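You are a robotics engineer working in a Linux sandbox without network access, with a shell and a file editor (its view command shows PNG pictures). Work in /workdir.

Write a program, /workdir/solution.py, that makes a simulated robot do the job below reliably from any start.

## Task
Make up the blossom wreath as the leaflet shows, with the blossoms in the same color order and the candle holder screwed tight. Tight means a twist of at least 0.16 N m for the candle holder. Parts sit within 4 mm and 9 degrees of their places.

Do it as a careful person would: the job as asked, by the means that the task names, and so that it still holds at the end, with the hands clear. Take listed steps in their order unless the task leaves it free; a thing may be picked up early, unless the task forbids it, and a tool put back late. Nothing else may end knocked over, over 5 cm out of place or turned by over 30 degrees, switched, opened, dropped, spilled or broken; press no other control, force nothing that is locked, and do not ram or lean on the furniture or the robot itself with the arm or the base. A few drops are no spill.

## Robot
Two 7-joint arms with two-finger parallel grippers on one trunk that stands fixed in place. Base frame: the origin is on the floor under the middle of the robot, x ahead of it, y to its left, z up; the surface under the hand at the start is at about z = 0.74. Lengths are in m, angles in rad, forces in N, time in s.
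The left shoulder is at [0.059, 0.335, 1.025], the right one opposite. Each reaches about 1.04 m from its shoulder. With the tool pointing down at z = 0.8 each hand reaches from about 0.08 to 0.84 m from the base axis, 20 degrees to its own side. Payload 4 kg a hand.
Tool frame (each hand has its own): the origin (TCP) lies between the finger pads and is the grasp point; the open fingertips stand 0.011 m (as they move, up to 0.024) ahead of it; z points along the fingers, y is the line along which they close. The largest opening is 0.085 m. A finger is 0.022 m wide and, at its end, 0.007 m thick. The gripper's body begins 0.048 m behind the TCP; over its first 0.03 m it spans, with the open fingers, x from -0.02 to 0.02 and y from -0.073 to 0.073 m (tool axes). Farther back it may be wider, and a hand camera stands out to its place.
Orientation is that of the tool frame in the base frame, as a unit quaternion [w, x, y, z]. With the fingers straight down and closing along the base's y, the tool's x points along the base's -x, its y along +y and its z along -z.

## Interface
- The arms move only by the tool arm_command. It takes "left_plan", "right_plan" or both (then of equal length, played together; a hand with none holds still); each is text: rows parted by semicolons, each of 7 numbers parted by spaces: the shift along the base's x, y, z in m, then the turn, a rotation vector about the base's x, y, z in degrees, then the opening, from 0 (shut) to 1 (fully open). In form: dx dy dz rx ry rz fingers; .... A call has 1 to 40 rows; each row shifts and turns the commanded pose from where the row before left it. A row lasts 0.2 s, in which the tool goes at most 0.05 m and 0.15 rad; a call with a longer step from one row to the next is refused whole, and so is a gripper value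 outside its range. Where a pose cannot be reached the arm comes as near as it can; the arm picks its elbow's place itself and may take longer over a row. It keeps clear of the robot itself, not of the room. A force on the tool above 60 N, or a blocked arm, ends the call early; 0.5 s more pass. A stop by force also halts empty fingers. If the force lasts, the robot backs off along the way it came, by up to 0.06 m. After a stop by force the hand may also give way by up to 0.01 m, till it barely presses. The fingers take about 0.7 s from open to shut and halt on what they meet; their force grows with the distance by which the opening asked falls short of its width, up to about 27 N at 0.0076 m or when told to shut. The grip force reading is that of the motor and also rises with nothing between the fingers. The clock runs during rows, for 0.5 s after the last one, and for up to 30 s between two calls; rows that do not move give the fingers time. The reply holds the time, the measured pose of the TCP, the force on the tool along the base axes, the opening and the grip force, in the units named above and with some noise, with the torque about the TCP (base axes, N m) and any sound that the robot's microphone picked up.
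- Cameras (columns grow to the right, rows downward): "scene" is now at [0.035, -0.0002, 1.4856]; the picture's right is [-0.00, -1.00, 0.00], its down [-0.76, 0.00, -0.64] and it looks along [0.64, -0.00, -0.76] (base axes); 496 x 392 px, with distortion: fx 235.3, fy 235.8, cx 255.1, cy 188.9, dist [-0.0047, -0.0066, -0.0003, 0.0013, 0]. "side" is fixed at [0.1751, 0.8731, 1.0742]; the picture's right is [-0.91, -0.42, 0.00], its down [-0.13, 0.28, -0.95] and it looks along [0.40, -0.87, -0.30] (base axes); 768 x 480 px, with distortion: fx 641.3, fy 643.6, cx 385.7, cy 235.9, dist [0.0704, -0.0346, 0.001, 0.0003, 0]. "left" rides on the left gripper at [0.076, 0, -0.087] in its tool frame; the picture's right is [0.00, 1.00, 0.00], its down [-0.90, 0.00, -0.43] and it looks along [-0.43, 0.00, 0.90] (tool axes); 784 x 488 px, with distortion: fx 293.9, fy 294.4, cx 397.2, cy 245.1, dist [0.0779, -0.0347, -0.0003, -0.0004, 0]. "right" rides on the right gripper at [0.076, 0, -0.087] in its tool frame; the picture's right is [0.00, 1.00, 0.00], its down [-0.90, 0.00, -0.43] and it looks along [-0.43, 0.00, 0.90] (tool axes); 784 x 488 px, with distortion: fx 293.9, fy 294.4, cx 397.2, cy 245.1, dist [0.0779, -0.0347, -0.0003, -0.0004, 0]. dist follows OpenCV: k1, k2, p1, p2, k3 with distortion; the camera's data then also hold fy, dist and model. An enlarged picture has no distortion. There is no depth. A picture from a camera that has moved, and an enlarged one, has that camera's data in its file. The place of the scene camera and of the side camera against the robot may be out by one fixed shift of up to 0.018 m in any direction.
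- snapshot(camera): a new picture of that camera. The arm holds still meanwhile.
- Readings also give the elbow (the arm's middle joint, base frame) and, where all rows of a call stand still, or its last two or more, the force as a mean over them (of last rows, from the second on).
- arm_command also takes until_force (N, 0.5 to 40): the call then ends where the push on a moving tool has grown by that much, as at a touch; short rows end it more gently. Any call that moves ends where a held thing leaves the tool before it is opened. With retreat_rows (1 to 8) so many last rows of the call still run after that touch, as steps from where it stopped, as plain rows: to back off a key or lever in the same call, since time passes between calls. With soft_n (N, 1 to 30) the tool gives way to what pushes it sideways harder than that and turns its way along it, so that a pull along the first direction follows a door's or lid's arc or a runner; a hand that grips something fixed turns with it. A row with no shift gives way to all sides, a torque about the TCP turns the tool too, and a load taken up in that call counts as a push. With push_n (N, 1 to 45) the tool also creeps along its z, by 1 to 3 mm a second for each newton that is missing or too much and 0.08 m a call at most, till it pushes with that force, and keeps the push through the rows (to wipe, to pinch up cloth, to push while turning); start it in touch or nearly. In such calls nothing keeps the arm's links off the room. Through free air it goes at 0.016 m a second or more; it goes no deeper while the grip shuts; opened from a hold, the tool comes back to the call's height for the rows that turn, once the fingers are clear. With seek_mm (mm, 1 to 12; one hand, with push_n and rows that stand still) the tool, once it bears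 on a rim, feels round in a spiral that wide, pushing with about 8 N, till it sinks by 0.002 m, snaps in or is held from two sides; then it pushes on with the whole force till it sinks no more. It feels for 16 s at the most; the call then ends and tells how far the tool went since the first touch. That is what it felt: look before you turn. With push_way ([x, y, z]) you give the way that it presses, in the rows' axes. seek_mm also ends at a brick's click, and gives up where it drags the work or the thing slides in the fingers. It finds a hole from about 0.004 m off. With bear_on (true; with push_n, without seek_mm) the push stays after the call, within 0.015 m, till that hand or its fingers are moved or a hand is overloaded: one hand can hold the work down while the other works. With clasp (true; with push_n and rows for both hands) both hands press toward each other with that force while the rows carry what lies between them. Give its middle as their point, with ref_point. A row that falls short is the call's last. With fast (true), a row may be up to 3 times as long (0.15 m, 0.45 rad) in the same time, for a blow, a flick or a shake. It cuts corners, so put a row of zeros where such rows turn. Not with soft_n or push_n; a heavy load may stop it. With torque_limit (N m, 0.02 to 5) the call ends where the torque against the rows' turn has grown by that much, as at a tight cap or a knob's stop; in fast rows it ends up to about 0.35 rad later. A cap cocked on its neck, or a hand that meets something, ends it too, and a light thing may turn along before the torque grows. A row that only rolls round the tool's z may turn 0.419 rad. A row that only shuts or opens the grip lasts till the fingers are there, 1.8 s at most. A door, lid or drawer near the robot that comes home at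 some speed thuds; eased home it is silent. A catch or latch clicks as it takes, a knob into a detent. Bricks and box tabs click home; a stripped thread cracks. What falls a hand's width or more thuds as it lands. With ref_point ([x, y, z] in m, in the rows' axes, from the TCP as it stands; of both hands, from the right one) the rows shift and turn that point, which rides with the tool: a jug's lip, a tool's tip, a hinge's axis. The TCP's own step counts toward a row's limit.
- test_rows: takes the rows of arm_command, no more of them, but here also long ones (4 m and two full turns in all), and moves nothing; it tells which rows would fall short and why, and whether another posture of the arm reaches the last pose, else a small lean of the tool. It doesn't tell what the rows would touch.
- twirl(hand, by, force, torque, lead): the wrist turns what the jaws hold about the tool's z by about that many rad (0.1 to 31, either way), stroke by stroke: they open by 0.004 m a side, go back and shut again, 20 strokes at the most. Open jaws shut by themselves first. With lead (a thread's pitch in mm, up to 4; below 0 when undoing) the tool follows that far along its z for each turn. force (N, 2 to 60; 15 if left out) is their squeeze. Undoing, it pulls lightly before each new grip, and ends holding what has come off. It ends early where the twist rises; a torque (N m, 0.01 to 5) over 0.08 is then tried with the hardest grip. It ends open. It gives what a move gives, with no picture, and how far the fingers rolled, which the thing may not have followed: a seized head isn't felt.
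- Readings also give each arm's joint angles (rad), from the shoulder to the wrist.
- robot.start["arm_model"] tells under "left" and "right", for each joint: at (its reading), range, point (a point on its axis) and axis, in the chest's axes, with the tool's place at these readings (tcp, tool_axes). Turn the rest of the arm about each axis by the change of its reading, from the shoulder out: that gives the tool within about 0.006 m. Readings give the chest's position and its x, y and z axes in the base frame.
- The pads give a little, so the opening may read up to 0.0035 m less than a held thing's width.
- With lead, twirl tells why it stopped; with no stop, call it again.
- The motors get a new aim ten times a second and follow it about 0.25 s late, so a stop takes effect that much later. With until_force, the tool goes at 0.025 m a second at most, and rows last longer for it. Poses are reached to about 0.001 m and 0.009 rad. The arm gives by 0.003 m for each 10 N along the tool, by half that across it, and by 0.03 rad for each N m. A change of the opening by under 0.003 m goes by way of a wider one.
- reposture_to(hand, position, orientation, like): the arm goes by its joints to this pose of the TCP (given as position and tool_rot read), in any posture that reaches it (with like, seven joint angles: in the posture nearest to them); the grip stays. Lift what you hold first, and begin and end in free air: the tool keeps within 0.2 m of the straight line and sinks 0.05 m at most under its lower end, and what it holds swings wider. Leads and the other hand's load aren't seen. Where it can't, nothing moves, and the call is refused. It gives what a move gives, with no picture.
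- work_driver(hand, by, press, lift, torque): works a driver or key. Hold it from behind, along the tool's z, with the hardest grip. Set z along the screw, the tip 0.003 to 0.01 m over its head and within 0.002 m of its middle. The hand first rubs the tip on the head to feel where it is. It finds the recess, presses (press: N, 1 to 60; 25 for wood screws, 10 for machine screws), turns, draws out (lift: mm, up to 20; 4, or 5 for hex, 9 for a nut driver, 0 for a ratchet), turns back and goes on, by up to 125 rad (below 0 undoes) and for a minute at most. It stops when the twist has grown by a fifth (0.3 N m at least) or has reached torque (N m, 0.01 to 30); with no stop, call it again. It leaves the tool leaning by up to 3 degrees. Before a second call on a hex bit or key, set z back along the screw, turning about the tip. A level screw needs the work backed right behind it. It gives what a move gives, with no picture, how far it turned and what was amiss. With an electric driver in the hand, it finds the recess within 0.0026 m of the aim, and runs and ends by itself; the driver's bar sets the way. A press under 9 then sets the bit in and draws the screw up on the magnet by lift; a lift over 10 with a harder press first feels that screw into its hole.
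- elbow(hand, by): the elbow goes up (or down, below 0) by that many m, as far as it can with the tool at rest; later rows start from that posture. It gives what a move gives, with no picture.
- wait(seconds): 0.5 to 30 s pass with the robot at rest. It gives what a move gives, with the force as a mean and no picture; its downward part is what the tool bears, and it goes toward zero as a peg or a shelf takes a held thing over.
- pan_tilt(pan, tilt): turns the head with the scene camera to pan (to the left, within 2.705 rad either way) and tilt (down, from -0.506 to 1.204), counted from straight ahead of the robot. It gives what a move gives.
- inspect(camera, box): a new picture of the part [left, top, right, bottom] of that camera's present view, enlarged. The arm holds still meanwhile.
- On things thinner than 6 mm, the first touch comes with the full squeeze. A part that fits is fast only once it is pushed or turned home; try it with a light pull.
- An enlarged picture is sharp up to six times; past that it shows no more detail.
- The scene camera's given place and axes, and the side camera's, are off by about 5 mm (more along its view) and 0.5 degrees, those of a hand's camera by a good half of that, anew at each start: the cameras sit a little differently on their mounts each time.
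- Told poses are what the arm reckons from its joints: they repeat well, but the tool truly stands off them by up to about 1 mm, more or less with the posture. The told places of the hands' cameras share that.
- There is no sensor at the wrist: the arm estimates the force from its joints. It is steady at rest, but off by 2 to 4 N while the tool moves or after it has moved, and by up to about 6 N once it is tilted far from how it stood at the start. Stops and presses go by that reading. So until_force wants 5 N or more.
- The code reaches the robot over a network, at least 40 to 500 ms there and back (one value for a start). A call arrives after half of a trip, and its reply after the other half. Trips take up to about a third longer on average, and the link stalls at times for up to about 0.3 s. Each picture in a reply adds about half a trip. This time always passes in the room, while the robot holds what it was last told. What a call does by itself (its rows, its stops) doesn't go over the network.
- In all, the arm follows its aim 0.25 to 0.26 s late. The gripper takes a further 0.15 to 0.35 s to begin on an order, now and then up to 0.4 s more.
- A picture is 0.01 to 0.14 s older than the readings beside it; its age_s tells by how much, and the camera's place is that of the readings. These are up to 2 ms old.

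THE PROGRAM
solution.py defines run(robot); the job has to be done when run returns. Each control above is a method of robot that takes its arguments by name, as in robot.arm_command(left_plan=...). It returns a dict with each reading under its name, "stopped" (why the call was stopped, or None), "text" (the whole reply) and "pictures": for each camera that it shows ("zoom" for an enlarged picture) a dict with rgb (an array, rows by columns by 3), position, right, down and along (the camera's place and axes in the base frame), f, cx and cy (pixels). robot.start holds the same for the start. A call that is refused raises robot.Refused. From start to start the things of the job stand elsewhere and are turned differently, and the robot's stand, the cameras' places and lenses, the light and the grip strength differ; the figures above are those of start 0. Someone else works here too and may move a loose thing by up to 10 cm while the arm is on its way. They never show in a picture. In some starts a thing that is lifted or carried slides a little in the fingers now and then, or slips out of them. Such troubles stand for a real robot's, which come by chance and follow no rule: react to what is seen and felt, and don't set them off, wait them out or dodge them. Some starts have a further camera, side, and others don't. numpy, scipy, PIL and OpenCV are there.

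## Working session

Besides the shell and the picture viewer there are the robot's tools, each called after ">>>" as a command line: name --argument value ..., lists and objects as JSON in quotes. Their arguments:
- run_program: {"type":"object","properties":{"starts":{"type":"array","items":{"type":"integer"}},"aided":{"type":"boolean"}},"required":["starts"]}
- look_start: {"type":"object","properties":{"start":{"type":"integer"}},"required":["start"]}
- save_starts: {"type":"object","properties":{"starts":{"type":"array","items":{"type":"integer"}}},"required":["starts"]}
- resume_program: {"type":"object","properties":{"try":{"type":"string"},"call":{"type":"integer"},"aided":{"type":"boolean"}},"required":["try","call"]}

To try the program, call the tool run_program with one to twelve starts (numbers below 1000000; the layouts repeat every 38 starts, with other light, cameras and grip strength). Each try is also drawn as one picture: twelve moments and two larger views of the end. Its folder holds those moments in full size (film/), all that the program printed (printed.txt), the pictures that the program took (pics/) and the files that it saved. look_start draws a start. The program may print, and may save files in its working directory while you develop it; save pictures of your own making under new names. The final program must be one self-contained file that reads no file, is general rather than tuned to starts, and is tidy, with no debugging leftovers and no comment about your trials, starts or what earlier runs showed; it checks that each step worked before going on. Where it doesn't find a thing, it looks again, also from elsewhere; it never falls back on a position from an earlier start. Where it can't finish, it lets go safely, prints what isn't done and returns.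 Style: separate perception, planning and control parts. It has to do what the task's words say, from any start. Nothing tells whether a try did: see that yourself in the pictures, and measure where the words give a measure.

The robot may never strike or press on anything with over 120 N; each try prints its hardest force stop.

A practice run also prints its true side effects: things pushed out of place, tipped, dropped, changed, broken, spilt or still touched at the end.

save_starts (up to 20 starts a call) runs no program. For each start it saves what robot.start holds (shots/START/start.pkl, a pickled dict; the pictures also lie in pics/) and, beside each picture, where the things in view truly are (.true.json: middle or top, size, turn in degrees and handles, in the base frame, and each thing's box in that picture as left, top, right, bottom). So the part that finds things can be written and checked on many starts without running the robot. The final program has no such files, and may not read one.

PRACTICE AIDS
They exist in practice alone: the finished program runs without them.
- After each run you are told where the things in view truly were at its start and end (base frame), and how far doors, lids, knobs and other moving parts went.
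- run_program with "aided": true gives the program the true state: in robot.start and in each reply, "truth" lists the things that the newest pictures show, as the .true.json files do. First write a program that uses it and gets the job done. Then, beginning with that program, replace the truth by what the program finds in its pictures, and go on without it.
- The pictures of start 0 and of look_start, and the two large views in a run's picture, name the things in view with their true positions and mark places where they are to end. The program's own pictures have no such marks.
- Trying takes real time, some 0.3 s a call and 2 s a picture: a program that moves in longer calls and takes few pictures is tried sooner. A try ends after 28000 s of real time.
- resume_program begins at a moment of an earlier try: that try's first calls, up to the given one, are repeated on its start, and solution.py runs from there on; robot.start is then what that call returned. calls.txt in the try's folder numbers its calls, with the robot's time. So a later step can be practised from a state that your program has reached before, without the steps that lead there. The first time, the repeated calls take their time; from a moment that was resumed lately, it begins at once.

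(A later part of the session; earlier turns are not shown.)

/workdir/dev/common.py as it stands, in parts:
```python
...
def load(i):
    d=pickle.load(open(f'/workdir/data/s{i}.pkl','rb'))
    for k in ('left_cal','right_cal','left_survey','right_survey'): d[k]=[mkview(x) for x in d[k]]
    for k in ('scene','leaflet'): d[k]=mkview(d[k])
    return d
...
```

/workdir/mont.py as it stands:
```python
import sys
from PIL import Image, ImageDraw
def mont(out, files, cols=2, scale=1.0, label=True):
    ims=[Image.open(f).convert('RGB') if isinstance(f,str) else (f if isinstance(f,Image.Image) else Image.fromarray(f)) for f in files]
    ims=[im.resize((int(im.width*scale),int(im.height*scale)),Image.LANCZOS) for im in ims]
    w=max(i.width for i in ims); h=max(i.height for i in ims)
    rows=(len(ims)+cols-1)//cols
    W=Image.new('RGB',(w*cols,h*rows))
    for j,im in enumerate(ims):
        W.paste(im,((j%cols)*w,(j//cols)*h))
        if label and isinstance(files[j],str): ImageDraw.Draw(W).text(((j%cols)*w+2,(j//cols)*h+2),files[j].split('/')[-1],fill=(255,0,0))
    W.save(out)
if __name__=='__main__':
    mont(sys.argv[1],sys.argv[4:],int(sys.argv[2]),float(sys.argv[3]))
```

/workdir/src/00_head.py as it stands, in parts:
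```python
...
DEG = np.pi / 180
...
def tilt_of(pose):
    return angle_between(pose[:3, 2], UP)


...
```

```bash
cd /workdir && cat src/70_hand.py src/80_job.py
```

```text
# =============================================================================
# Control: one hand's work at the table
# =============================================================================

# The camera's side, its lean and its distance for the views that calibrate it.
CALIBRATION_VIEWS = ((170, 14, 0.30), (140, 38, 0.31), (80, -12, 0.28), (-10, 14, 0.26))
# Ahead and outward from the base: the places over which a hand looks at its half of the table.
FIRST_SURVEY = ((0.07, 0), (-0.07, 0), (-0.07, 0.19), (0.07, 0.19), (0.07, 0.38), (-0.07, 0.38))
SECOND_SURVEY = ((0.13, -0.04), (0, 0.08), (-0.11, 0.1), (-0.09, 0.28), (0.14, 0.14), (0.14, 0.32), (0, 0.42))
TOUCH = 9


class Hand:
    """held is the part between the fingers, grip the tool's pose on it, and source where it was taken."""

    def __init__(self, arm, table):
        self.arm, self.table, self.parked = arm, table, False
        self.held = self.grip = self.source = None

    def planner(self, part=None):
        return Planner(self.table, self.arm.chain, self.arm.joints, self.arm.side, part)

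    # ----- moving

    def travel(self, target, rest=2):
        arm, strip, self.parked = self.arm, self.table.strip(self.arm.side), False
        points = np.concatenate(hand_cloud(round(max(arm.opening, arm.width) / MM)))
        if self.held:
            points = np.r_[points, apply(inverse(self.grip), cloud(self.held.shape.hulls, 8 * MM))]
        heights, pace = self.table.heights(but=self.held), 0.03 if self.held else 0.045

        def route():
            return plan_route(arm.chain, arm.joints, arm.aim, target, heights, points, strip, pace)

        path = route()
        if path is None:
            here, there = (shifted(pose, max(0, self.table.middle[2] + 0.3 - pose[2, 3]) * UP)
                           for pose in (arm.aim, target))
            joints, cost = arm.chain.postures(there, strip)
            if not np.isfinite(cost[0]):
                raise Trouble(f"the {arm.name} hand can't get there")
            arm.glide(straight(arm.aim, here, pace), rest=0)
            arm.reposture(there, joints[0])
            path = route() or straight(arm.aim, target, pace)
        arm.glide(path, rest)

    def park(self):
        if not self.parked:
            side, middle = self.arm.side, self.table.middle
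            self.travel(make_pose([0.40, middle[1] + side * 0.42, middle[2] + 0.3], pointing_down(-side * 90 * DEG)), 0)
            self.parked = True

    def rise(self, height):
        self.arm.glide(straight(self.arm.aim, shifted(self.arm.aim, height * UP), 8 * MM), rest=0)

    # ----- looking

    def view_from(self, eye, target, yaw, points):
        self.travel(viewpoint(eye, target, yaw, self.arm.mount))
        return self.arm.look(points)

    def calibrate(self):
        """Finds how the camera sits on the hand, how it sees colours, and where the base is."""
        arm, base = self.arm, self.table.base
        middle = base[:3, 3].copy()
        tools, views, bases = [], [], []
        for side, lean, distance in CALIBRATION_VIEWS:
            yaw = -arm.side * side * DEG
            eye = middle + distance * (heading(yaw) * np.sin(lean * DEG) + UP * np.cos(lean * DEG))
            views.append(self.view_from(eye, middle, yaw, middle + arc(0.15, 0, 16)[0]))
            base = fit_bare_base(views[-1], base).pose
            tools.append(arm.pose)
            bases.append(base)
        arm.mount, base = calibrate(tools, views, bases, arm.mount)
        arm.balance += np.median(views[0].hues(base[:3, 3] + arc(0.07, 0, 100)[0]), 0)
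        self.table.base, self.table.middle = levelled(base), base[:3, 3] - BASE_THICKNESS * UP

    def survey(self, places):
        """Views of this hand's half of the table."""
        side, views = self.arm.side, []
        for ahead, outward in places:
            below = self.table.middle + [ahead, side * outward, BASE_THICKNESS]
            target = below + [0, side * 0.077, 0]
            ends = target + np.outer([-0.27 - ahead, 0.27 - ahead], heading(0))
            views.append(self.view_from(below + 0.31 * UP, target, -side * 90 * DEG, ends))
        return views

    def views_round(self, place, radius):
        """Views from three sides of what lies within a radius of a place."""
        side, middle = self.arm.side, self.table.middle
        target = np.r_[place[:2], middle[2] + 0.02]
        above = middle + np.clip(target - middle, (-0.06, -0.36, 0.3), (0.06, 0.36, 0.3))
        for offset in ((0.07, -0.06), (-0.07, -0.06), (0, 0.04)):
            yield self.view_from(above + np.r_[offset, 0] * [1, side, 0], target, -side * 90 * DEG,
                                 target + arc(radius, 0, 12)[0])

    def look_at(self, points, *parts):
        """A close view with the picks masked out that could be mistaken for those parts, or hide them."""
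        others = [other for other in self.table.seated("leaf", "blossom", "candle") if other not in parts]
        return self.arm.look(points).without(hull for other in others for hull in other.hulls)

    def examine(self, part):
        """Takes the exact pose of a part under the hand."""
        pose = sight_lying(part, self.look_at(part.box(0.02), part))
        if pose is None:
            self.table.lose(part)
            raise Trouble(f"the {part} is not where it should be")
        part.pose = pose

    def find_base_again(self):
        table = self.table
        for view in self.views_round(table.base[:3, 3], 0.22):
            if self.held:
                self.held.pose = self.arm.pose @ inverse(self.grip)
            base = sight_moved(table.built(), table.base, view.without(self.held.hulls if self.held else ()))
            if base is not None:
                return table.move_base(base)
        raise Trouble("the base is not to be seen")

    # ----- handling

    def grips(self, part):
        return abs(self.arm.opening - HANDLING[part.kind].width + 1.5 * MM) < 4.5 * MM

    def take(self, part, grip):
        arm, handling, expected = self.arm, HANDLING[part.kind], part.pose
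        arm.width = handling.open_width
        self.travel(backed_off(expected @ grip, 0.075))
        self.examine(part)
        if part.kind != "quarter":
            grip = spun(np.eye(4), roll_between(part.pose, expected)) @ grip
        tool = part.pose @ grip
        if flat_distance(part.pose[:3, 3], expected[:3, 3]) > 8 * MM:
            raise Trouble(f"the {part} has moved")
        arm.settle(backed_off(tool, 0.05 if part.kind == "candle" else 0.03))
        met = arm.slide(tool, 4 * MM, until_force=TOUCH)
        if not met:
            arm.set_width(handling.width - 12 * MM, rest=2)
        if met or not self.grips(part):
            self.let_go(part)
            raise Trouble(f"the fingers did not get round the {part}")
        self.held, self.grip, self.source = part, grip, tool
        way = part.pose[:3, 2] if tilt_of(part.pose) < 20 * DEG else UP
        arm.glide(straight(arm.aim, shifted(arm.aim, 0.022 * way), 6 * MM), rest=0)

    def let_go(self, part):
        self.arm.set_width(HANDLING[part.kind].open_width, rest=2)
        self.held = None
        self.arm.glide(straight(self.arm.aim, backed_off(self.arm.aim, 0.075), 0.015))

    def line_up(self, step):
        """Looks at the held part over its seat, and gives the tool's pose with the part seated."""
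        arm, table, part = self.arm, self.table, self.held
        tool = self.planner(part).placing(shifted(step.seat, 2 * MM * UP), self.grip)
        if tool is None:
            self.put_back()
            raise Trouble(f"the {part} can't be seated as it is held")
        seat = table.base @ step.seat
        aside = 0.045 * seat[:3, 0] if step.kind == "quarter" else 0.03 * unit(tool[:3, 0] * [1, 1, 0])
        self.travel(shifted(tool, (HANDLING[step.kind].depth + 0.03) * UP - aside))
        if not self.grips(part):
            raise Trouble(f"the {part} has slipped from the fingers")
        part.pose = arm.pose @ inverse(self.grip)
        reach = BASE_RADIUS if step.kind in ("dish", "holder") else 0.035
        view = self.look_at(np.r_[part.box(0.005), apply(seat, arc(reach, 0.015, 8)[0])], part)
        held = sight_held(part, arm.pose, view)
        if held is not None:
            part.pose, self.grip = held, inverse(held) @ arm.pose
        base = sight_fixed(table.host(step), table.base, view.without(part.hulls), seat[:3, 3])
        if base is None:
            self.find_base_again()
            raise Trouble(f"the seat of the {part} was not where it should be")
        table.move_base(base)
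        seat = base @ step.seat
        return spun(seat, (step.kind != "quarter") * roll_between(seat, part.pose)) @ self.grip

    def put(self, step, aside):
        """Lowers the held part onto its seat, or that much aside of it, lets go and looks at it."""
        arm, part, depth = self.arm, self.held, HANDLING[step.kind].depth
        tool = shifted(self.line_up(step), aside)
        arm.glide(straight(arm.aim, shifted(tool, (depth + 0.025) * UP), 0.02))
        arm.settle(shifted(tool, (depth + 3 * MM) * UP))
        arm.slide(shifted(tool, -5 * MM * UP), 2.5 * MM, until_force=TOUCH)
        part.pose = arm.pose @ inverse(self.grip)
        if arm.pose[2, 3] - tool[2, 3] > 3 * MM + (part.kind == "holder") * THREAD_LENGTH and self.grips(part):
            self.rise(tool[2, 3] + depth + 0.01 - arm.pose[2, 3])
            raise Trouble(f"the {part} did not go in")
        part.pose = shifted(tool, -aside) @ inverse(self.grip)
        self.let_go(part)
        self.examine(part)

    def put_back(self):
        """Sets the held part down where it was taken."""
        part = self.held
        self.travel(shifted(self.source, 0.035 * UP))
        self.arm.slide(shifted(self.source, -3 * MM * UP), 2.5 * MM, until_force=6)
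        part.pose = self.arm.pose @ inverse(self.grip)
        self.let_go(part)

    def recover(self):
        """After a trouble: notices a part that is no longer between the fingers."""
        part = self.held
        if part:
            self.arm.run([], rest=4)
            part.pose = self.arm.pose @ inverse(self.grip)
            if not self.grips(part):
                self.table.lose(part)
                self.let_go(part)

    def hold_base_down(self):
        """Presses on the ring with the shut fingers, where there is room for it."""
        arm, tool = self.arm, self.planner().holding_down()
        if tool is not None:
            arm.width = 0.0
            self.travel(tool)
            arm.slide(shifted(tool, -0.015 * UP), 2.5 * MM, until_force=TOUCH)
            arm.slide(shifted(arm.aim, -4 * MM * UP), 2 * MM)

    def come_onto(self, holder, seat):
        """Brings the open, upright fingers round the holder on its stud."""
        arm, tool = self.arm, self.planner(holder).placing(shifted(seat, MM * UP), hand_on("holder", 0))
        if tool is None:
            raise Trouble("the holder is out of reach")
        arm.width = HANDLING["holder"].open_width
        self.travel(backed_off(tool, 0.04))
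        if arm.slide(tool, 4 * MM, until_force=TOUCH):
            self.rise(0.05)
            raise Trouble("the fingers did not get round the holder")

    def screw_home(self):
        """Turns the holder till it has twice withstood the torque. Tells how far it went."""
        total, was_tight = 0.0, False
        for _ in range(6):
            rolled, tight = self.arm.twirl(2.0 if was_tight else 31.0, TIGHT)
            if tight and was_tight and rolled < 0.3:
                return total
            total, was_tight = total + rolled, tight
        raise Trouble("the holder does not come tight")
# =============================================================================
# Control: the whole job
# =============================================================================

TRIES = 9


class Job:
    def __init__(self, robot):
        self.link = Link(robot)
        pictures = [picture for camera, picture in robot.start["pictures"].items() if camera != "side"]
        self.table = Table(find_base([View(picture, told_pose(picture)) for picture in pictures], 0.76).pose)
        self.hands = [Hand(Arm(self.link, name), self.table) for name in ("left", "right")]
        self.steps = []

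    def undone(self):
        return [step for step in self.steps if not any(part.seat is step.seat for part in self.table.parts)]

    def hand_for(self, place):
        return self.hands[int(place[1] < self.table.middle[1])]

    def alone(self, hand):
        """Gets the other hand out of this one's way."""
        for other in self.hands:
            if other is not hand:
                other.park()
        return hand

    def study_table(self):
        """Calibrates the cameras, reads the leaflet, and finds the parts and what else is in the way."""
        table, views = self.table, []
        for hand in self.hands:
            self.alone(hand).calibrate()
            views += hand.survey(FIRST_SURVEY)
        self.alone(None)
        picture = self.link.call("snapshot", camera="scene")["pictures"]["scene"]
        scene = View(picture, told_pose(picture))
        table.leaflet = find_leaflet(scene, views[:4] + views[6:10], table.base).pose
        picture = self.link.enlarge("scene", scene, apply(table.leaflet, LEAFLET_CORNERS))
        self.steps = steps_of_leaflet(read_eyelet_colours(View(picture, told_pose(picture)), table.leaflet))
        area = table.area(table.middle, (0.3, 0.56))
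        find_parts(table.parts, [], views, area)
        table.terrain = map_terrain(views, area, table.base, table.known())
        self.search_table()

    def search_table(self):
        """Looks over the whole table for the parts that are missing."""
        table = self.table
        if table.missing():
            views = [view for hand in self.hands for view in self.alone(hand).survey(SECOND_SURVEY)]
            find_parts(table.missing(), table.known(), views, table.area(table.middle, (0.32, 0.6)))

    def search_lost(self):
        """Looks for lost parts round the places where they last were."""
        table = self.table
        while table.lost:
            part, place = table.lost.popitem()
            views = list(self.alone(self.hand_for(place)).views_round(place, 0.17))
            if find_parts([part], table.known(), views, table.area(place, (0.2, 0.2))):
                self.search_table()

    def fetch(self, step):
        """Takes the handiest part for a step, and gives the hand that holds it."""
        table = self.table
        if not table.loose(step):
            self.search_table()
        options = [(*self.hand_for(part.middle).planner(part).grip(step.seat), part) for part in table.loose(step)]
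        if not options:
            raise Trouble(f"no {step} is to be seen")
        grip, _, part = min(options, key=lambda option: option[1])
        if grip is None:
            table.lose(part)
            raise Trouble(f"the {part} can't be gripped as it lies")
        hand = self.alone(self.hand_for(part.middle))
        hand.take(part, grip)
        return hand

    def screw_on(self, holder, seat):
        """One hand keeps the base from turning while the other screws the holder tight."""
        worker, helper = sorted(self.hands, key=lambda hand: hand.parked)
        worker.come_onto(holder, seat)
        try:
            helper.hold_base_down()
            turned = worker.screw_home()
        finally:
            helper.rise(0.03)
            helper.park()
            worker.let_go(holder)
        worker.examine(holder)
        proud = (inverse(self.table.base @ seat) @ holder.pose)[2, 3]
        if min(proud, THREAD_LENGTH - turned / (2 * np.pi) * PITCH) > THREAD_LENGTH / 2:
            worker.come_onto(holder, seat)
            worker.arm.twirl(-turned - np.pi, 2 * TIGHT)
            worker.let_go(holder)
            raise Trouble("the holder jammed on its thread")

    def attempt(self, step, aside):
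        table = self.table

        def sitting():
            return [part for part in table.loose(step) if table.sits(part, step.seat)]

        holding = [hand for hand in self.hands if hand.held]
        if not holding:
            self.search_lost()
        if holding or not sitting():
            (holding[0] if holding else self.fetch(step)).put(step, aside)
        if not sitting():
            raise Trouble(f"the {step} does not sit right")
        part = sitting()[0]
        if step.kind == "holder":
            self.screw_on(part, step.seat)
        part.seat = step.seat

    def do(self, step):
        """Does a step. Later tries feel for the seat a little to one side."""
        for count in range(TRIES):
            try:
                return self.attempt(step, (count > 2) * 0.8 * MM * heading(2.4 * count))
            except Trouble as trouble:
                print(f"{step}: {trouble}")
                for hand in self.hands:
                    hand.recover()
        raise Trouble(f"the {step} could not be put in its place")

    def clear_hands(self):
        for hand in self.hands:
            try:
                if hand.held:
                    hand.put_back()
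                hand.park()
            except Trouble as trouble:
                print(f"The {hand.arm.name} hand is not clear: {trouble}")


def run(robot):
    job = Job(robot)
    try:
        job.study_table()
        for step in job.steps:
            job.do(step)
    except Trouble as trouble:
        print(f"Stopped: {trouble}")
    job.clear_hands()
    undone = ", ".join(map(str, job.undone())) if job.steps else "the whole wreath"
    print(f"Not done: {undone}" if undone else "The wreath is made up.")
```

```bash
cd /workdir && cat dev/hook.py dev/common.py dev/t.py dev/show.py dev/exp_pin.py dev/find_test.py; ls data runs runs/020_start4 runs/020_start4/pics
```

```text
# ---------------- development hook ----------------
import os as _os, pickle as _pk, re as _re, time as _time
np.set_printoptions(suppress=True, linewidth=200)
_S = int(_re.search(r'start(\d+)', _os.getcwd()).group(1)) if 'start' in _os.getcwd() else -1
_log = open('log.txt', 'w', buffering=1); _n = [0]
def log(*a): print(*a, file=_log)
_call = Link.call
def _logged(self, tool, **k):
    _n[0] += 1
    r = _call(self, tool, **k)
    h = k.get('hand') or ('left' if 'left_plan' in k else 'right' if 'right_plan' in k else None)
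    if h and 'clock' in r:
        opt = {a: b for a, b in k.items() if 'plan' not in a and a not in ('hand', 'like', 'orientation', 'position')}
        extra = [l for l in r['text'].split('\n') if not _re.match(r'(left_|right_|clock|chest|head|left joints|right joints)', l) and l.strip()]
        log(f"#{_n[0]} t{r['clock']:.1f} {h[0]} {tool if tool != 'arm_command' else k[h + '_plan'].count(';') + 1} {opt or ''} p{(np.array(r[h + '_position']) * 1000).round(1)} F{np.round(r[h + '_contact_force'], 1)} o{r[h + '_opening'] * 1000:.1f} g{r[h + '_gripper_force']:.0f}", ' | '.join(extra).replace(': the force on the tool changed by as much as was asked','').replace('; the commanded pose now lies on the row\'s line, as far along as the tool got','')[:400])
    return r
Link.call = _logged
def _draw(view, items, name):
    im = view.rgb.copy(); im[view.clear == 0] = im[view.clear == 0] * 0.7
    for k, (shape, pose) in enumerate(items):
        for u in outline(view, shape, pose)[2]: cv2.circle(im, tuple((u * 16).astype(int)), 12, (255, 0, 0) if k == 0 else (0, 0, 255), -1, cv2.LINE_AA, 4)
    cv2.imwrite(f'{_n[0]:04d}_{name}.jpg', im[..., ::-1], [cv2.IMWRITE_JPEG_QUALITY, 88])
_fits = []
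_best_of = best_of
def best_of(fits):
    f = _best_of(fits); _fits.append(f); return f
def _wrap(name, get):
    f = globals()[name]
    def g(*a):
        shape, pose, view, label = get(*a); t = _time.process_time(); _fits.clear(); r = f(*a)
        fit = _fits[-1]
        log(f"   {name} #{_n[0]} {label} sup {fit.support:.2f} d{(step_between(pose, fit.pose) / [MM, MM, MM, DEG, DEG, DEG]).round(1)} tilt {tilt_of(fit.pose) / DEG:.1f} at {(fit.pose[:3, 3] / MM).round(1)} {'NONE' if r is None else ''} {_time.process_time() - t:.1f}s")
        _draw(view, [(shape, fit.pose)], name[6:])
        v = copy(view); v.smoothed = {}; v.rgb = None; v.clear = np.packbits(v.clear)
        _pk.dump((label, pose, fit.pose, v.__dict__, [x for x in a if isinstance(x, np.ndarray)]), open(f'{_n[0]:04d}_{name[6:]}.pkl', 'wb'))
        return r
    globals()[name] = g
_wrap('sight_lying', lambda p, v: (p.shape, p.pose, v, str(p)))
_wrap('sight_held', lambda p, t, v: (p.shape, p.pose, v, str(p)))
_wrap('sight_fixed', lambda s, p, v, n: (s, p, v, ''))
_study = Job.study_table
def _cached(self):
    f = f'/workdir/data/state{_S}.pkl'; T = self.table
    if CACHE and _os.path.exists(f):
        T.base, T.middle, T.leaflet, T.terrain, poses, steps, arms = _pk.load(open(f, 'rb'))
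        for p, q in zip(T.parts, poses): p.pose = q
        self.steps = [Step(*s) for s in steps]
        for h, a in zip(self.hands, arms): h.arm.mount, h.arm.balance = a
    else:
        _study(self)
        _pk.dump((T.base, T.middle, T.leaflet, T.terrain, [p.pose for p in T.parts], [(s.kind, s.colour, s.seat) for s in self.steps], [(h.arm.mount, h.arm.balance) for h in self.hands]), open('state.pkl', 'wb'))
    for p in T.parts: log(p, None if p.pose is None else ((p.pose[:3, 3] / MM).round(1), round(tilt_of(p.pose) / DEG)))
    self.steps = KEEP(self.steps)
Job.study_table = _cached
CACHE = True
KEEP = lambda steps: steps
_init = Job.__init__
def _resumable(self, robot):
    if 'left' not in robot.start.get('pictures', {}):
        s = _pk.load(open(f'/workdir/shots/{_S}/start.pkl', 'rb')); robot.start['pictures'] = s['pictures']; robot.start['arm_model'] = s['arm_model']
    _init(self, robot)
Job.__init__ = _resumable
import os; os.environ["OMP_NUM_THREADS"]=os.environ["OPENBLAS_NUM_THREADS"]="1"
import sys,glob,pickle,json,time
sys.path.insert(0,'/workdir')
for _f in sorted(glob.glob('/workdir/src/*.py')): exec(compile(open(_f).read(),_f,'exec'))
from mont import mont
np.set_printoptions(precision=4,suppress=True,linewidth=200)
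def told(p):
    U,_,Vt=np.linalg.svd(np.c_[p['right'],p['down'],p['along']]); return make_pose(p['position'],U@Vt)
def draw(view,items,scale=1,gain=1):
    im=cv2.resize(np.clip(view.rgb*float(gain),0,255).astype(np.uint8),None,fx=scale,fy=scale,interpolation=cv2.INTER_AREA if scale<1 else cv2.INTER_CUBIC)
    for k,(shape,pose) in enumerate(items):
        for u in outline(view,shape,pose)[2]: cv2.circle(im,tuple((((u+.5)*scale-.5)*16).astype(int)),12,(255,0,0),-1,cv2.LINE_AA,4)
    return im
def mkview(d):
    v=View.__new__(View); v.__dict__.update(d); v.smoothed={}; return v
def load(i):
    d=pickle.load(open(f'/workdir/data/s{i}.pkl','rb'))
    for k in ('left_cal','right_cal','left_survey','right_survey'): d[k]=[mkview(x) for x in d[k]]
    for k in ('scene','leaflet'): d[k]=mkview(d[k])
    return d
def crop(v,p,half=0.05,size=200,items=(),gain=1):
    u=v.project(np.array(p)); r=half/v.pixel_size(np.array(p)); s=size/(2*r)
    M=np.array([[s,0,size/2-s*u[0]],[0,s,size/2-s*u[1]]]); im=cv2.warpAffine(np.clip(v.rgb*float(gain),0,255).astype(np.uint8),M,(size,size),flags=cv2.INTER_CUBIC)
    for shape,pose in items:
        for q in outline(v,shape,pose)[2]: cv2.circle(im,tuple(((q*s+M[:,2])*16).astype(int)),8,(255,0,0),-1,cv2.LINE_AA,4)
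    return im
def label(im,t):
    cv2.putText(im,str(t),(2,12),0,0.42,(0,0,0),3); cv2.putText(im,str(t),(2,12),0,0.42,(255,255,255),1); return im
def near(views,p,n):
    return sorted([v for v in views if v.shows(np.array(p))],key=lambda v:flat_distance(v.eye,p))[:n]
def loadb(i):
    d=load(i); c=d['left_base'][:3,3]
    for s in ('left','right'):
        for v in d[s+'_cal']+d[s+'_survey']: v.balance=0.
        b=np.median(d[s+'_cal'][0].hues(c+arc(0.07,0,100)[0]),0)
        for v in d[s+'_cal']+d[s+'_survey']: v.balance=b
    return d
cv2.setNumThreads(1)
exec(open('dev/common.py').read())
from multiprocessing import Pool
class R: pass
def setup(i):
    d=loadb(i); V=d['left_survey']+d['right_survey']; T=Table(d['left_base']); T.leaflet=pickle.load(open('data/leaflet.pkl','rb'))[i]; T.parts=[Part(*f) for f in pickle.load(open('data/found.pkl','rb'))[i]]
    T.terrain=map_terrain(V,T.area(T.middle,(0.3,0.56)),T.base,T.parts)
    r=R(); r.start=pickle.load(open(f'shots/{i}/start.pkl','rb')); link=Link(r); return T,[Arm(link,n) for n in('left','right')]
def job(i):
    T,arms=setup(i); s=f'{i}:'; t=time.time()
    for st in steps_of_leaflet(['purple','green','yellow','pink','green','white']*2):
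        o=[]
        for p in T.parts:
            if (p.kind,p.colour)==(st.kind,st.colour) and p.seat is None:
                a=arms[int(p.middle[1]<T.middle[1])]; o.append((*plan_grip(p,T.base@st.seat,T.heights(p),a.chain,a.joints,T.strip(a.side)),p))
        g,c,p=min(o,key=lambda x:x[1])
        if g is None: s+=f' {p} NONE({tilt_of(p.pose)/DEG:.0f},{p.middle[:2].round(2)})'
        elif c>1.5 or abs(g[2,0])>0.1: s+=f' {p.kind[0]}({tilt_of(p.pose)/DEG:.0f}) L{np.arcsin(g[2,0])/DEG:.0f} c{c:.1f}'
        p.seat=st.seat; p.pose=T.base@st.seat
    return s+f' {time.time()-t:.0f}s'
if __name__=='__main__': print('\n'.join(Pool(2).map(job,range(20),1)))
import sys,glob,cv2; sys.path.insert(0,'/workdir')
from mont import mont
d=glob.glob(f'/workdir/runs/{sys.argv[1]}*')[0]; ims=[]
for n in sys.argv[2:]:
    for f in sorted(glob.glob(f'{d}/{int(n):04d}_*.jpg')) or sorted(glob.glob(f'{d}/pics/{int(n):03d}_*.png')):
        im=cv2.resize(cv2.imread(f),(500,311),interpolation=cv2.INTER_AREA); cv2.putText(im,f.split('/')[-1][:-4],(3,14),0,0.5,(255,255,255),1); ims.append(im[...,::-1])
mont('/workdir/v/a.png',ims,3)
def run(robot):
    job=Job(robot); job.study_table(); L,R=job.hands; T=job.table; a=L.arm; b=R.arm
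    a.width=0.03
    tip=T.base[:3,3]+[0,-0.124,RING_HEIGHT]; rot=turn([40*DEG,0,0])@pointing_down(np.pi)
    P=make_pose(tip-rot@[0,0,0.024]+0.005*UP,rot); b.width=0.0
    R.travel(shifted(P,0.05*UP)); b.settle(shifted(P,0.006*UP)); b.slide(shifted(P,-0.01*UP),2.5*MM,until_force=8)
    print('touch',(b.pose[:3,3]-P[:3,3])*1000); b.slide(shifted(b.aim,-0.004*UP),2*MM,rest=2); print(b.force)
    def ex(r): return [l for l in r['text'].split('\n') if not _re.match(r'(left_|right_|clock|chest|head|left joints|right joints|truth)', l) and l.strip()]
    for k in range(3):
        r=a.link.call('twirl',hand='left',by=31,force=15,torque=0.25,lead=1.0); print(r['clock'],ex(r),r['right_contact_force'])
        if r['stopped']: break
    print({k:v for k,v in r.items() if k in('fingers rolled','strokes','stopped')})
    a.aim=a.pose; a.width=0.055
    def turns(n,d,tag):
        o=[]
        for k in range(n):
            a.run([spun(a.aim,d*DEG)]); o.append(a.reading('ft_torque')[2]); e=ex(a.link.readings)
            if e: print(e)
        print(tag,'mean %.2f'%np.mean(o),' '.join('%.1f'%x for x in o))
    a.run([spun(a.aim,-0.3*k) for k in range(1,int((a.joints[6]+2.7)/0.3))])
    turns(10,2,'open'); a.set_width(0,2); turns(20,3,'full'); a.set_width(0.037,2); print(a.reading('gripper_force')); turns(15,3,'half')
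    a.set_width(0,2); turns(15,3,'full'); turns(20,-3,'back'); turns(30,3,'again'); a.set_width(0.055,2); turns(10,2,'open')
exec(open('dev/common.py').read())
from multiprocessing import Pool
KIT=[('quarter','green',4),('dish','brass',1),('holder','brass',1),('candle','white',1),('glass','clear',1),('blossom','yellow',2),('blossom','pink',2),('blossom','purple',2),('blossom','white',2),('leaf','green',4)]
def job(i):
    d=loadb(i); c=d['left_base'][:3,3]; V=d['left_survey']+d['right_survey']; A=Area(c,(0.3,0.56),c[2]-BASE_THICKNESS,pickle.load(open('data/leaflet.pkl','rb'))[i]); s=f'{i}'; t0=time.time()
    P=[Part(k,col) for k,col,n in KIT for _ in range(n)]; find_parts(P,[],V,A); last=None; H=[]
    for p in P:
        if (p.kind,p.colour)!=last: s+='|'+(p.colour if p.kind=='blossom' else p.kind)[:2]; last=(p.kind,p.colour)
        if p.pose is None: s+=' MISS'; continue
        vs=nearest_views(V,p.middle); su=edge_support([match_edges(v,p.shape,p.pose,0.0005) for v in vs],p.pose); t=tilt_of(p.pose)/DEG
        s+=f' {su*100:.0f}'+(f'/{t:.0f}' if t>5 else '')
        if p.kind=='blossom': H+=[(p.colour,*np.median(v.hues(apply(p.pose,p.shape.skin)),0)) for v in vs[:2]]
    return s+f' {time.time()-t0:.0f}s',[(p.kind,p.colour,p.pose) for p in P],H
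I=[int(a) for a in sys.argv[1:]] or range(20)
R=Pool(2).map(job,I,1); print('\n'.join(r[0] for r in R))
if len(I)==20: pickle.dump(dict(zip(I,[r[1] for r in R])),open('data/found.pkl','wb'))
for c in BLOSSOM_COLOURS: h=np.array([x[1:] for r in R for x in r[2] if x[0]==c]); print(c,h.min(0),h.max(0))
data:
found.pkl
leaflet.pkl
round.pkl
s0.pkl
s1.pkl
s10.pkl
s11.pkl
s12.pkl
s13.pkl
s14.pkl
s15.pkl
s16.pkl
s17.pkl
s18.pkl
s19.pkl
s2.pkl
s3.pkl
s4.pkl
s5.pkl
s6.pkl
s7.pkl
s8.pkl
s9.pkl
state4.pkl
state6.pkl

runs:
002_start0
003_start0
004_start0
005_start0
006_start0
007_start0
007_start1
007_start2
008_start10
008_start11
008_start3
008_start4
008_start5
008_start6
008_start7
008_start8
008_start9
009_start12
009_start13
009_start14
009_start15
009_start16
009_start17
009_start18
009_start19
010_start4
011_start4
012_start4
013_start4
014_start4
015_start4
016_start4
017_start4
018_start4
019_start4
019_start6
020_start4

runs/020_start4:
calls.txt
film
film.png
log.txt
pics
printed.txt
solution.py

runs/020_start4/pics:
156_zoom.json
156_zoom.png
```

View /workdir/runs/020_start4/pics/156_zoom.png

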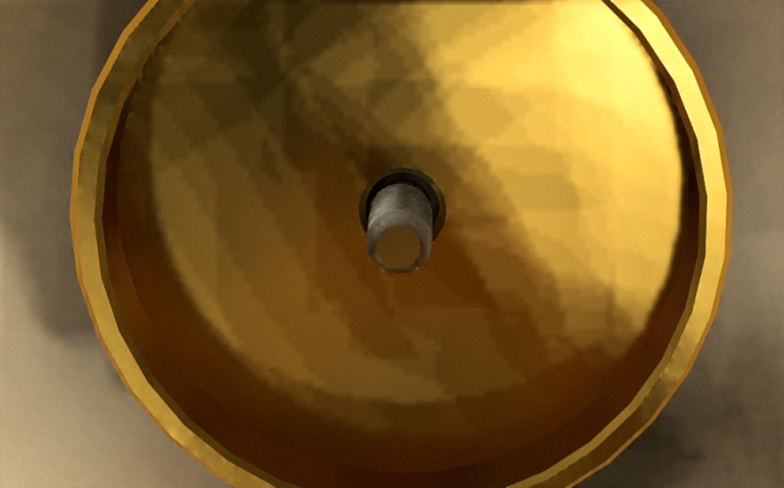

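```bash
cd /workdir && cat runs/020_start4/pics/156_zoom.json | head -40; cut -c1-220 runs/019_start6/log.txt | sed -n 60,150p
```

```text
{"position": [0.4996, -0.0857, 0.9288], "right": [-0.7045, -0.7096, -0.0107], "down": [-0.6415, 0.6303, 0.4373], "along": [-0.3036, 0.315, -0.8992], "f": 1765.0, "cx": 419.9, "cy": 530.6, "age_s": 0.044}   sight_lying #61 green quarter sup 0.88 d[ 0.1  0.1 -0.2 -0.1 -0.2  0.2] tilt 0.2 at [427.4 274.9 748.3]  0.1s
#62 t127.2 l 5  p[427.2 274.7 804.2] F[0.9 0.7 0. ] o56.4 g0 
#63 t129.4 l 8 {'until_force': 9} p[427.5 275.  774.3] F[ 0.3 -0.6  0.3] o56.4 g0 
#64 t131.0 l 2  p[427.5 274.8 774.5] F[-0.9  0.9  1.5] o42.4 g41 
#65 t132.4 l 4  p[427.5 274.9 796.1] F[ 0.9  0.4 -0.4] o42.4 g41 
#66 t136.0 l 14  p[522.6   1.2 838.6] F[0.  2.1 0.3] o42.4 g41 
   sight_held #67 green quarter sup 0.82 d[ 0.3 -0.1 -0.1 -0.1  0.1  0. ] tilt 0.2 at [522.9   1.1 812.6]  0.1s
   sight_fixed #67  sup 0.59 d[ 0.9  0.4 -0.   0.  -0.  -0. ] tilt 0.0 at [475.5 -46.7 763.6]  0.1s
#68 t138.0 l 5  p[555.1  34.  831.6] F[-1.7  1.8 -0.5] o42.4 g41 
#69 t139.4 l 4  p[554.6  34.3 809.9] F[-0.3  0.5  0. ] o42.4 g41 
#70 t142.6 l 11 {'until_force': 9} p[554.9  33.8 788.4] F[ 0.  -0.5  2.1] o42.4 g41 stopped in row 11 (left hand)
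#71 t144.0 l 2  p[554.9  33.8 788.4] F[-0.6  0.   0.4] o56.4 g0 
#72 t146.0 l 7  p[555.   33.6 863.6] F[ 0.2  2.4 -0.7] o56.4 g0 
   sight_lying #73 green quarter sup 0.89 d[ 0.  -0.2 -0.7 -0.1 -0.1  0.3] tilt 0.2 at [555.3  33.8 762.9]  0.1s
#74 t150.9 l 18  p[577.6 255.2 848.5] F[-0.5  2.3  0.3] o56.4 g0 
   sight_lying #75 green quarter sup 0.87 d[ 0.3  0.5 -0.   0.  -0.   0.1] tilt 0.1 at [579.5 275.5 748.3]  0.1s
#76 t152.8 l 5  p[577.2 256.  804.3] F[0.6 0.4 1.7] o56.4 g0 
#77 t155.0 l 8 {'until_force': 9} p[578.  255.9 773.7] F[-0.4  3.5  1.1] o56.4 g0 
#78 t156.6 l 2  p[578.  255.8 773.8] F[0.3 2.3 1. ] o44.0 g41 
#79 t158.0 l 4  p[577.7 256.1 796.6] F[-1.5  0.   0. ] o44.0 g41 
#80 t162.7 l 20  p[414.2 -79.6 838.3] F[-0.6  2.9 -0.4] o44.0 g41 
   sight_held #81 green quarter sup 0.70 d[-0.2  0.4  0.4  0.2  0.3  0.3] tilt 0.1 at [426.8 -94.4 812.9]  0.1s
   sight_fixed #81  sup 0.58 d[-1.4 -1.1 -0.  -0.   0.   0.1] tilt 0.0 at [474.1 -47.8 763.6]  0.1s
#82 t164.7 l 5  p[ 381.7 -113.8  831.4] F[ 1.3  2.8 -0.8] o44.0 g41 
#83 t166.1 l 4  p[ 382.1 -113.6  809.3] F[ 0.3  0.3 -0.1] o44.0 g41 
#84 t168.9 l 11 {'until_force': 9} p[ 382.5 -113.5  787.7] F[-0.2  1.5  5.2] o44.0 g41 
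#85 t170.7 l 2  p[ 382.4 -113.5  787.7] F[0.9 1.2 1. ] o56.8 g0 
#86 t172.7 l 7  p[ 381.2 -113.1  859.5] F[ 0.4  0.6 -0.5] o56.8 g0 
   sight_lying #87 green quarter sup 0.82 d[ 0.2  0.1 -0.9 -0.2  0.2 -0.1] tilt 0.3 at [ 394.6 -128.5  762.6]  0.1s
#88 t176.0 l 11  p[351.6 274.9 849.1] F[ 0.2  1.  -0.3] o56.8 g0 
   sight_lying #89 green quarter sup 0.88 d[ 0.1  0.3 -0.3 -0.  -0.1 -0. ] tilt 0.1 at [351.6 275.  748.5]  0.1s
#90 t177.9 l 5  p[351.5 274.9 804.1] F[1.  1.7 0.6] o56.8 g0 
#91 t180.1 l 8 {'until_force': 9} p[351.1 275.4 774.3] F[-0.5  1.4 -0.3] o56.8 g0 
#92 t181.7 l 2  p[351.6 275.2 774.3] F[-0.7  1.8  0.1] o42.4 g38 
#93 t183.1 l 4  p[351.7 274.9 796.8] F[ 1.1 -0.3 -0.5] o42.4 g38 
#94 t187.9 l 20  p[424.   -0.4 838.4] F[-0.6  0.2 -0.4] o42.4 g38 
   sight_held #95 green quarter sup 0.76 d[ 0.2  0.4 -0.1 -0.1 -0.1  0.1] tilt 0.1 at [424.2   0.1 812.5]  0.1s
   sight_fixed #95  sup 0.62 d[ 0.7  1.9 -0.   0.   0.  -0. ] tilt 0.0 at [474.8 -46.  763.6]  0.1s
#96 t189.8 l 5  p[395.   32.9 831.9] F[-0.8  0.5 -0.8] o42.4 g39 
#97 t191.2 l 4  p[394.6  33.9 810.5] F[-1.4  0.7 -0.7] o42.4 g38 
#98 t194.1 l 11 {'until_force': 9} p[394.8  33.  788.6] F[1.3 0.4 6.9] o42.4 g38 
#99 t195.9 l 2  p[394.7  33.2 788.6] F[0.3 0.1 0.7] o56.4 g0 
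#100 t198.1 l 8  p[394.5  34.2 860.3] F[0.7 1.2 0.9] o56.4 g0 
   sight_lying #101 green quarter sup 0.85 d[ 1.1  0.1 -0.8 -0.2 -0.4  0. ] tilt 0.4 at [395.1  33.9 762.7]  0.1s
#102 t200.8 l 8  p[323.1 135.9 845.6] F[-0.7  1.  -0.3] o73.2 g0 
   sight_lying #103 brass dish sup 0.57 d[ 0.   0.9  0.2  0.5 -1.  -0. ] tilt 1.2 at [322.1 137.8 749. ]  0.2s
#104 t202.7 l 5  p[321.8 137.7 801.2] F[ 0.3  0.  -0.1] o73.2 g0 
#105 t204.9 l 8 {'until_force': 9} p[322.  136.8 770.8] F[-0.3  1.3 -0.1] o73.2 g0 
#106 t206.5 l 2  p[321.9 136.7 770.9] F[-0.3 -0.5  0.4] o60.4 g41 
#107 t207.9 l 4  p[321.8 136.  792.8] F[0.3 1.3 0.5] o60.4 g41 
#108 t210.7 l 10  p[449.2 -62.  829.6] F[0.1 1.  0.1] o60.4 g41 
   sight_held #109 brass dish sup 0.53 d[-0.5 -0.4 -1.3 -1.5  1.9  0.3] tilt 2.3 at [448.8 -62.4 806.5]  0.2s
   sight_fixed #109  sup 0.40 d[ 0.7 -0.1 -0.   0.   0.  -0. ] tilt 0.0 at [475.5 -46.1 763.6]  0.1s
#110 t212.5 l 4  p[475.5 -46.7 824.5] F[ 0.4  2.  -0.5] o60.4 g41 
#111 t213.9 l 4  p[475.1 -46.2 802.6] F[0.2 0.7 0.7] o60.4 g41 
#112 t216.3 l 9 {'until_force': 9} p[475.3 -46.8 784.8] F[-2.   0.8  5.3] o60.4 g41 
#113 t218.1 l 2  p[475.3 -46.7 784.8] F[-1.8  0.8  0.3] o73.2 g0 
#114 t220.3 l 8  p[472.8 -48.4 857.1] F[-0.6 -0.8  0.7] o73.2 g0 
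   sight_lying #115 brass dish sup 0.54 d[-0.2 -0.8 -1.2 -1.8  0.5  0. ] tilt 1.9 at [475.3 -46.9 762.4]  0.1s
#116 t228.0 l 28  p[244.4  21.9 849.7] F[1.  1.4 0.6] o55.2 g0 
   sight_lying #117 brass holder sup 0.56 d[-0.1  0.9 -1.2 -0.4  0.4 -0.3] tilt 55.9 at [282.3  27.7 748.8]  0.1s
#118 t229.9 l 5  p[253.3  24.7 803.9] F[0.4 1.3 2.4] o55.2 g0 
#119 t232.1 l 8 {'until_force': 9} p[259.   25.7 775.4] F[ 0.7 -0.5  0.6] o55.2 g0 
#120 t233.7 l 2  p[259.   25.7 775.7] F[ 1.  -0.4  1.8] o41.6 g41 
#121 t235.1 l 4  p[259.1  25.7 797.7] F[ 2.   0.8 -1.9] o41.6 g41 
#122 t238.3 l 12  p[502.6 -17.9 842.5] F[ 0.5  0.9 -1. ] o41.6 g40 
   sight_held #123 brass holder sup 0.74 d[ 0.6  0.2 -0.5  0.2 -0.9 -0.5] tilt 0.8 at [496.8 -24.6 807.8]  0.1s
   sight_fixed #123  sup 0.64 d[ 0.1 -0.7 -0.  -0.  -0.  -0.1] tilt 0.0 at [475.7 -46.8 763.5]  0.1s
#124 t240.1 l 4  p[481.6 -40.2 836.5] F[-0.1  1.4 -1.3] o41.6 g41 
#125 t241.5 l 4  p[481.8 -40.2 813.9] F[0.1 1.5 1. ] o41.6 g41 
#126 t243.8 l 8 {'until_force': 9} p[481.3 -40.6 803. ] F[-0.3  1.7 -0.1] o41.6 g41 stopped in row 8 (left hand)
#127 t245.2 l 2  p[481.3 -40.6 803.1] F[ 0.2  1.9 -0.4] o55.6 g0 
#128 t247.4 l 8  p[518.8  -1.4 855.4] F[-0.8  0.8 -0.6] o55.6 g0 
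   sight_lying #129 brass holder sup 0.80 d[-1.4 -0.8  1.8 -0.4  0.4  0. ] tilt 0.6 at [474.3 -47.6 768.1]  0.2s
#130 t250.3 l 9  p[476.4 -46.6 845.7] F[ 0.4 -0.2  0. ] o55.6 g0 
#131 t253.1 l 11 {'until_force': 9} p[476.1 -46.  805.6] F[ 0.4 -0.3  0.6] o55.6 g0 
#132 t260.7 r 34  p[ 545.6 -166.6  810.1] F[ 1.   0.5 -1.8] o0.0 g31 
#133 t263.0 r 7 {'until_force': 9} p[ 545.9 -166.8  801.5] F[ 0.7  0.9 -1.7] o0.0 g31 stopped in row 7 (right hand)
#134 t264.2 r 3  p[ 546.  -166.8  801.4] F[-1.1 -0.3  4.7] o0.0 g32 
#135 t327.1 l twirl {'by': 31.0, 'torque': 0.26, 'lead': np.float64(1.0)} p[472.3 -47.8 806. ] F[0.4 1.8 0.1] o61.6 g0 fingers rolled: 13.788 | strokes: 5
#136 t368.1 l twirl {'by': 31.0, 'torque': 0.26, 'lead': np.float64(1.0)} p[471.4 -48.1 806.3] F[0.5 0.5 1.3] o62.0 g0 fingers rolled: 5.166 | strokes: 4 | stopped: the twist at the wrist rose to the torque asked for
#137 t380.4 l twirl {'by': 2.0, 'torque': 0.26, 'lead': np.float64(1.0)} p[471.3 -48.2 806.4] F[ 1.9  0.2 -0.8] o60.8 g0 fingers rolled: 0.017 | strokes: 2 | stopped: the twist at the wrist rose to the torque asked for
#138 t381.8 r 4  p[ 545.2 -166.8  827.4] F[ 0.9  0.  -1.9] o0.0 g31 
#139 t388.8 r 31  p[ 399.7 -467.  1050.4] F[ 0.7 -0.2  0.7] o0.0 g32 
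#140 t390.2 l 2  p[471.4 -48.1 806.3] F[1.  0.3 0. ] o54.8 g0 
#141 t392.2 l 7  p[471.  -49.  881.1] F[1.2 0.  1.4] o54.8 g0 
   sight_lying #142 brass holder sup 0.52 d[-1.7  0.4 -2.3  1.2 -1.4  0. ] tilt 1.2 at [472.6 -47.1 765.8]  0.4s
#143 t398.1 l 11  p[ 399.9  371.9 1049.8] F[ 0.2 -0.4  0.1] o54.8 g0 
#144 t400.8 r 10  p[ 570.7 -255.2  875.6] F[ 1.   0.7 -1.2] o26.8 g0 
   sight_lying #145 green leaf sup 0.61 d[ 0.1 -0.2 -0.1 -0.7  0.7 -0.1] tilt 1.5 at [ 569.5 -255.4  750.8]  0.1s
#146 t402.7 r 5  p[ 571.9 -255.   830.9] F[ 0.6  1.2 -0.2] o26.8 g0 
```

```bash
cd /workdir && cat > dev/t3.py <<'E'
exec(open('dev/common.py').read())
for i in range(20):
    d=pickle.load(open(f'/workdir/data/s{i}.pkl','rb'))
    tr=[x for f in glob.glob(f'shots/{i}/pics/*scene.true.json') for x in (lambda j: j if isinstance(j,list) else j.get('things',j))(json.load(open(f)))]
    b=[x for x in tr if 'base' in str(x.get('name',x))]
    if i==0: print(b)
    m=np.array(b[0].get('middle',b[0].get('top')))
    print(i,((d['left_base'][:3,3]-m)*1000).round(1),((d['right_base'][:3,3]-m)*1000).round(1), round(tilt_of(d['left_base'])/DEG,2), round(tilt_of(d['right_base'])/DEG,2))
E
python dev/t3.py; cut -c1-200 runs/019_start6/log.txt | grep -E "sight_(fixed|held)" | tail -32
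```

```text
[{'name': 'wreath base', 'centre': [0.554, 0.056, 0.764], 'size': [0.27, 0.27, 0.032], 'yaw': -90.0, 'tilt': 0, 'foot_top_z': [0.748, 0.779], 'box': [205, 184, 276, 246]}]
   sight_held #109 brass dish sup 0.53 d[-0.5 -0.4 -1.3 -1.5  1.9  0.3] tilt 2.3 at [448.8 -62.4 806.5]  0.2s
   sight_fixed #109  sup 0.40 d[ 0.7 -0.1 -0.   0.   0.  -0. ] tilt 0.0 at [475.5 -46.1 763.6]  0.1s
   sight_held #123 brass holder sup 0.74 d[ 0.6  0.2 -0.5  0.2 -0.9 -0.5] tilt 0.8 at [496.8 -24.6 807.8]  0.1s
   sight_fixed #123  sup 0.64 d[ 0.1 -0.7 -0.  -0.  -0.  -0.1] tilt 0.0 at [475.7 -46.8 763.5]  0.1s
   sight_held #151 green leaf sup 0.57 d[-0.   0.8  0.5  0.4 -0.3  0.1] tilt 0.2 at [562.4   5.8 814.2]  0.2s
   sight_fixed #151  sup 0.77 d[-2.3 -0.9 -0.   0.   0.   0.9] tilt 0.0 at [473.3 -47.7 763.5]  0.1s
   sight_held #165 green leaf sup 0.68 d[ 0.2  0.1 -0.4  0.3 -0.5  0.1] tilt 0.5 at [413.4  10.1 813.5]  0.2s
   sight_fixed #165  sup 0.71 d[ 0.1 -0.2  0.  -0.  -0.   0. ] tilt 0.0 at [473.5 -47.8 763.5]  0.1s
   sight_held #179 green leaf sup 0.69 d[ 0.7  0.5 -0.1 -0.   0.2 -0. ] tilt 0.5 at [ 369.2 -144.1  813. ]  0.2s
   sight_fixed #179  sup 0.76 d[-0.2 -0.6 -0.  -0.  -0.  -0.2] tilt 0.0 at [473.3 -48.5 763.5]  0.2s
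   sight_held #193 green leaf sup 0.61 d[-0.6 -0.7 -0.1  0.1  0.3  0.4] tilt 0.3 at [ 541.  -153.9  812.7]  0.2s
   sight_fixed #193  sup 0.73 d[ 0.9  0.7 -0.   0.   0.  -0.1] tilt 0.0 at [474.1 -47.8 763.5]  0.1s
   sight_held #207 white blossom sup 0.71 d[-0.7  0.2 -0.2 -0.4  0.4  0.1] tilt 0.4 at [378.1 -46.3 812.8]  0.2s
   sight_fixed #207  sup 0.66 d[-0.9 -0.1 -0.  -0.   0.   0.3] tilt 0.0 at [473.2 -47.9 763.5]  0.1s
   sight_held #221 white blossom sup 0.71 d[ 0.1 -0.4  0.3 -0.4  0.2  0.5] tilt 0.4 at [605.9 -96.6 813. ]  0.2s
   sight_fixed #221  sup 0.71 d[ 0.4  0.4 -0.   0.  -0.  -0.2] tilt 0.0 at [473.6 -47.5 763.5]  0.1s
   sight_held #235 pink blossom sup 0.74 d[ 0.6 -0.  -0.5 -0.1 -0.2 -0.3] tilt 0.4 at [474.1  63.7 813.5]  0.2s
   sight_fixed #235  sup 0.71 d[-0.6 -0.4 -0.   0.  -0.  -0. ] tilt 0.0 at [473.  -47.9 763.5]  0.1s
   sight_held #249 pink blossom sup 0.67 d[-0.3  0.2  0.2  0.4  0.7 -0. ] tilt 0.7 at [ 528.2 -173.3  813.1]  0.2s
   sight_fixed #249  sup 0.70 d[ 0.9 -0.4 -0.   0.   0.   0. ] tilt 0.0 at [473.9 -48.4 763.5]  0.1s
   sight_held #263 yellow blossom sup 0.65 d[ 0.6 -0.3 -0.3 -0.  -0.3  0. ] tilt 0.2 at [523.   40.6 812.7]  0.2s
   sight_fixed #263  sup 0.72 d[-0.8  0.5 -0.  -0.  -0.   0.2] tilt 0.0 at [473.1 -47.9 763.5]  0.1s
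   sight_held #277 yellow blossom sup 0.77 d[ 0.2 -0.7 -0.1 -0.8 -0.2  0.4] tilt 0.7 at [ 431.5 -184.5  812.9]  0.2s
   sight_fixed #277  sup 0.75 d[-0.2 -0.6  0.   0.  -0.  -0.2] tilt 0.0 at [472.9 -48.5 763.5]  0.1s
   sight_held #291 purple blossom sup 0.75 d[-0.  -0.5 -0.6 -0.1  0.3  0.3] tilt 0.4 at [590.4 -46.8 813.1]  0.2s
   sight_fixed #291  sup 0.79 d[ 0.4  0.7 -0.  -0.   0.   0.3] tilt 0.0 at [473.3 -47.8 763.5]  0.1s
   sight_held #305 purple blossom sup 0.72 d[ 0.5  0.4  0.3  0.2 -0.6  0.3] tilt 0.6 at [ 358.2 -107.8  814.1]  0.2s
   sight_fixed #305  sup 0.71 d[-0.7 -0.6 -0.   0.   0.  -0.3] tilt 0.0 at [472.6 -48.4 763.5]  0.1s
   sight_held #320 white candle sup 0.63 d[ 0.   0.1 -1.   0.1 -0.1 -0. ] tilt 0.2 at [502.2 -40.3 830.9]  0.2s
   sight_fixed #320  sup 0.64 d[-0.5  0.7 -0.   0.  -0.  -0. ] tilt 0.0 at [472.1 -47.6 763.5]  0.1s
   sight_held #334 clear glass sup 0.62 d[ 0.   0.1  0.1 -0.1  0.1  0. ] tilt 0.3 at [492.7 -26.4 895.1]  0.1s
   sight_fixed #334  sup 0.70 d[ 0.2  0.1  0.   0.   0.  -0. ] tilt 0.0 at [472.4 -47.5 763.5]  0.1sTraceback (most recent call last):
  File "/workdir/dev/t3.py", line 8, in <module>
    print(i,((d['left_base'][:3,3]-m)*1000).round(1),((d['right_base'][:3,3]-m)*1000).round(1), round(tilt_of(d['left_base'])/DEG,2), round(tilt_of(d['right_base'])/DEG,2))
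              ~~~~~~~~~~~~~~~~~~~~^~
TypeError: unsupported operand type(s) for -: 'float' and 'NoneType'
```

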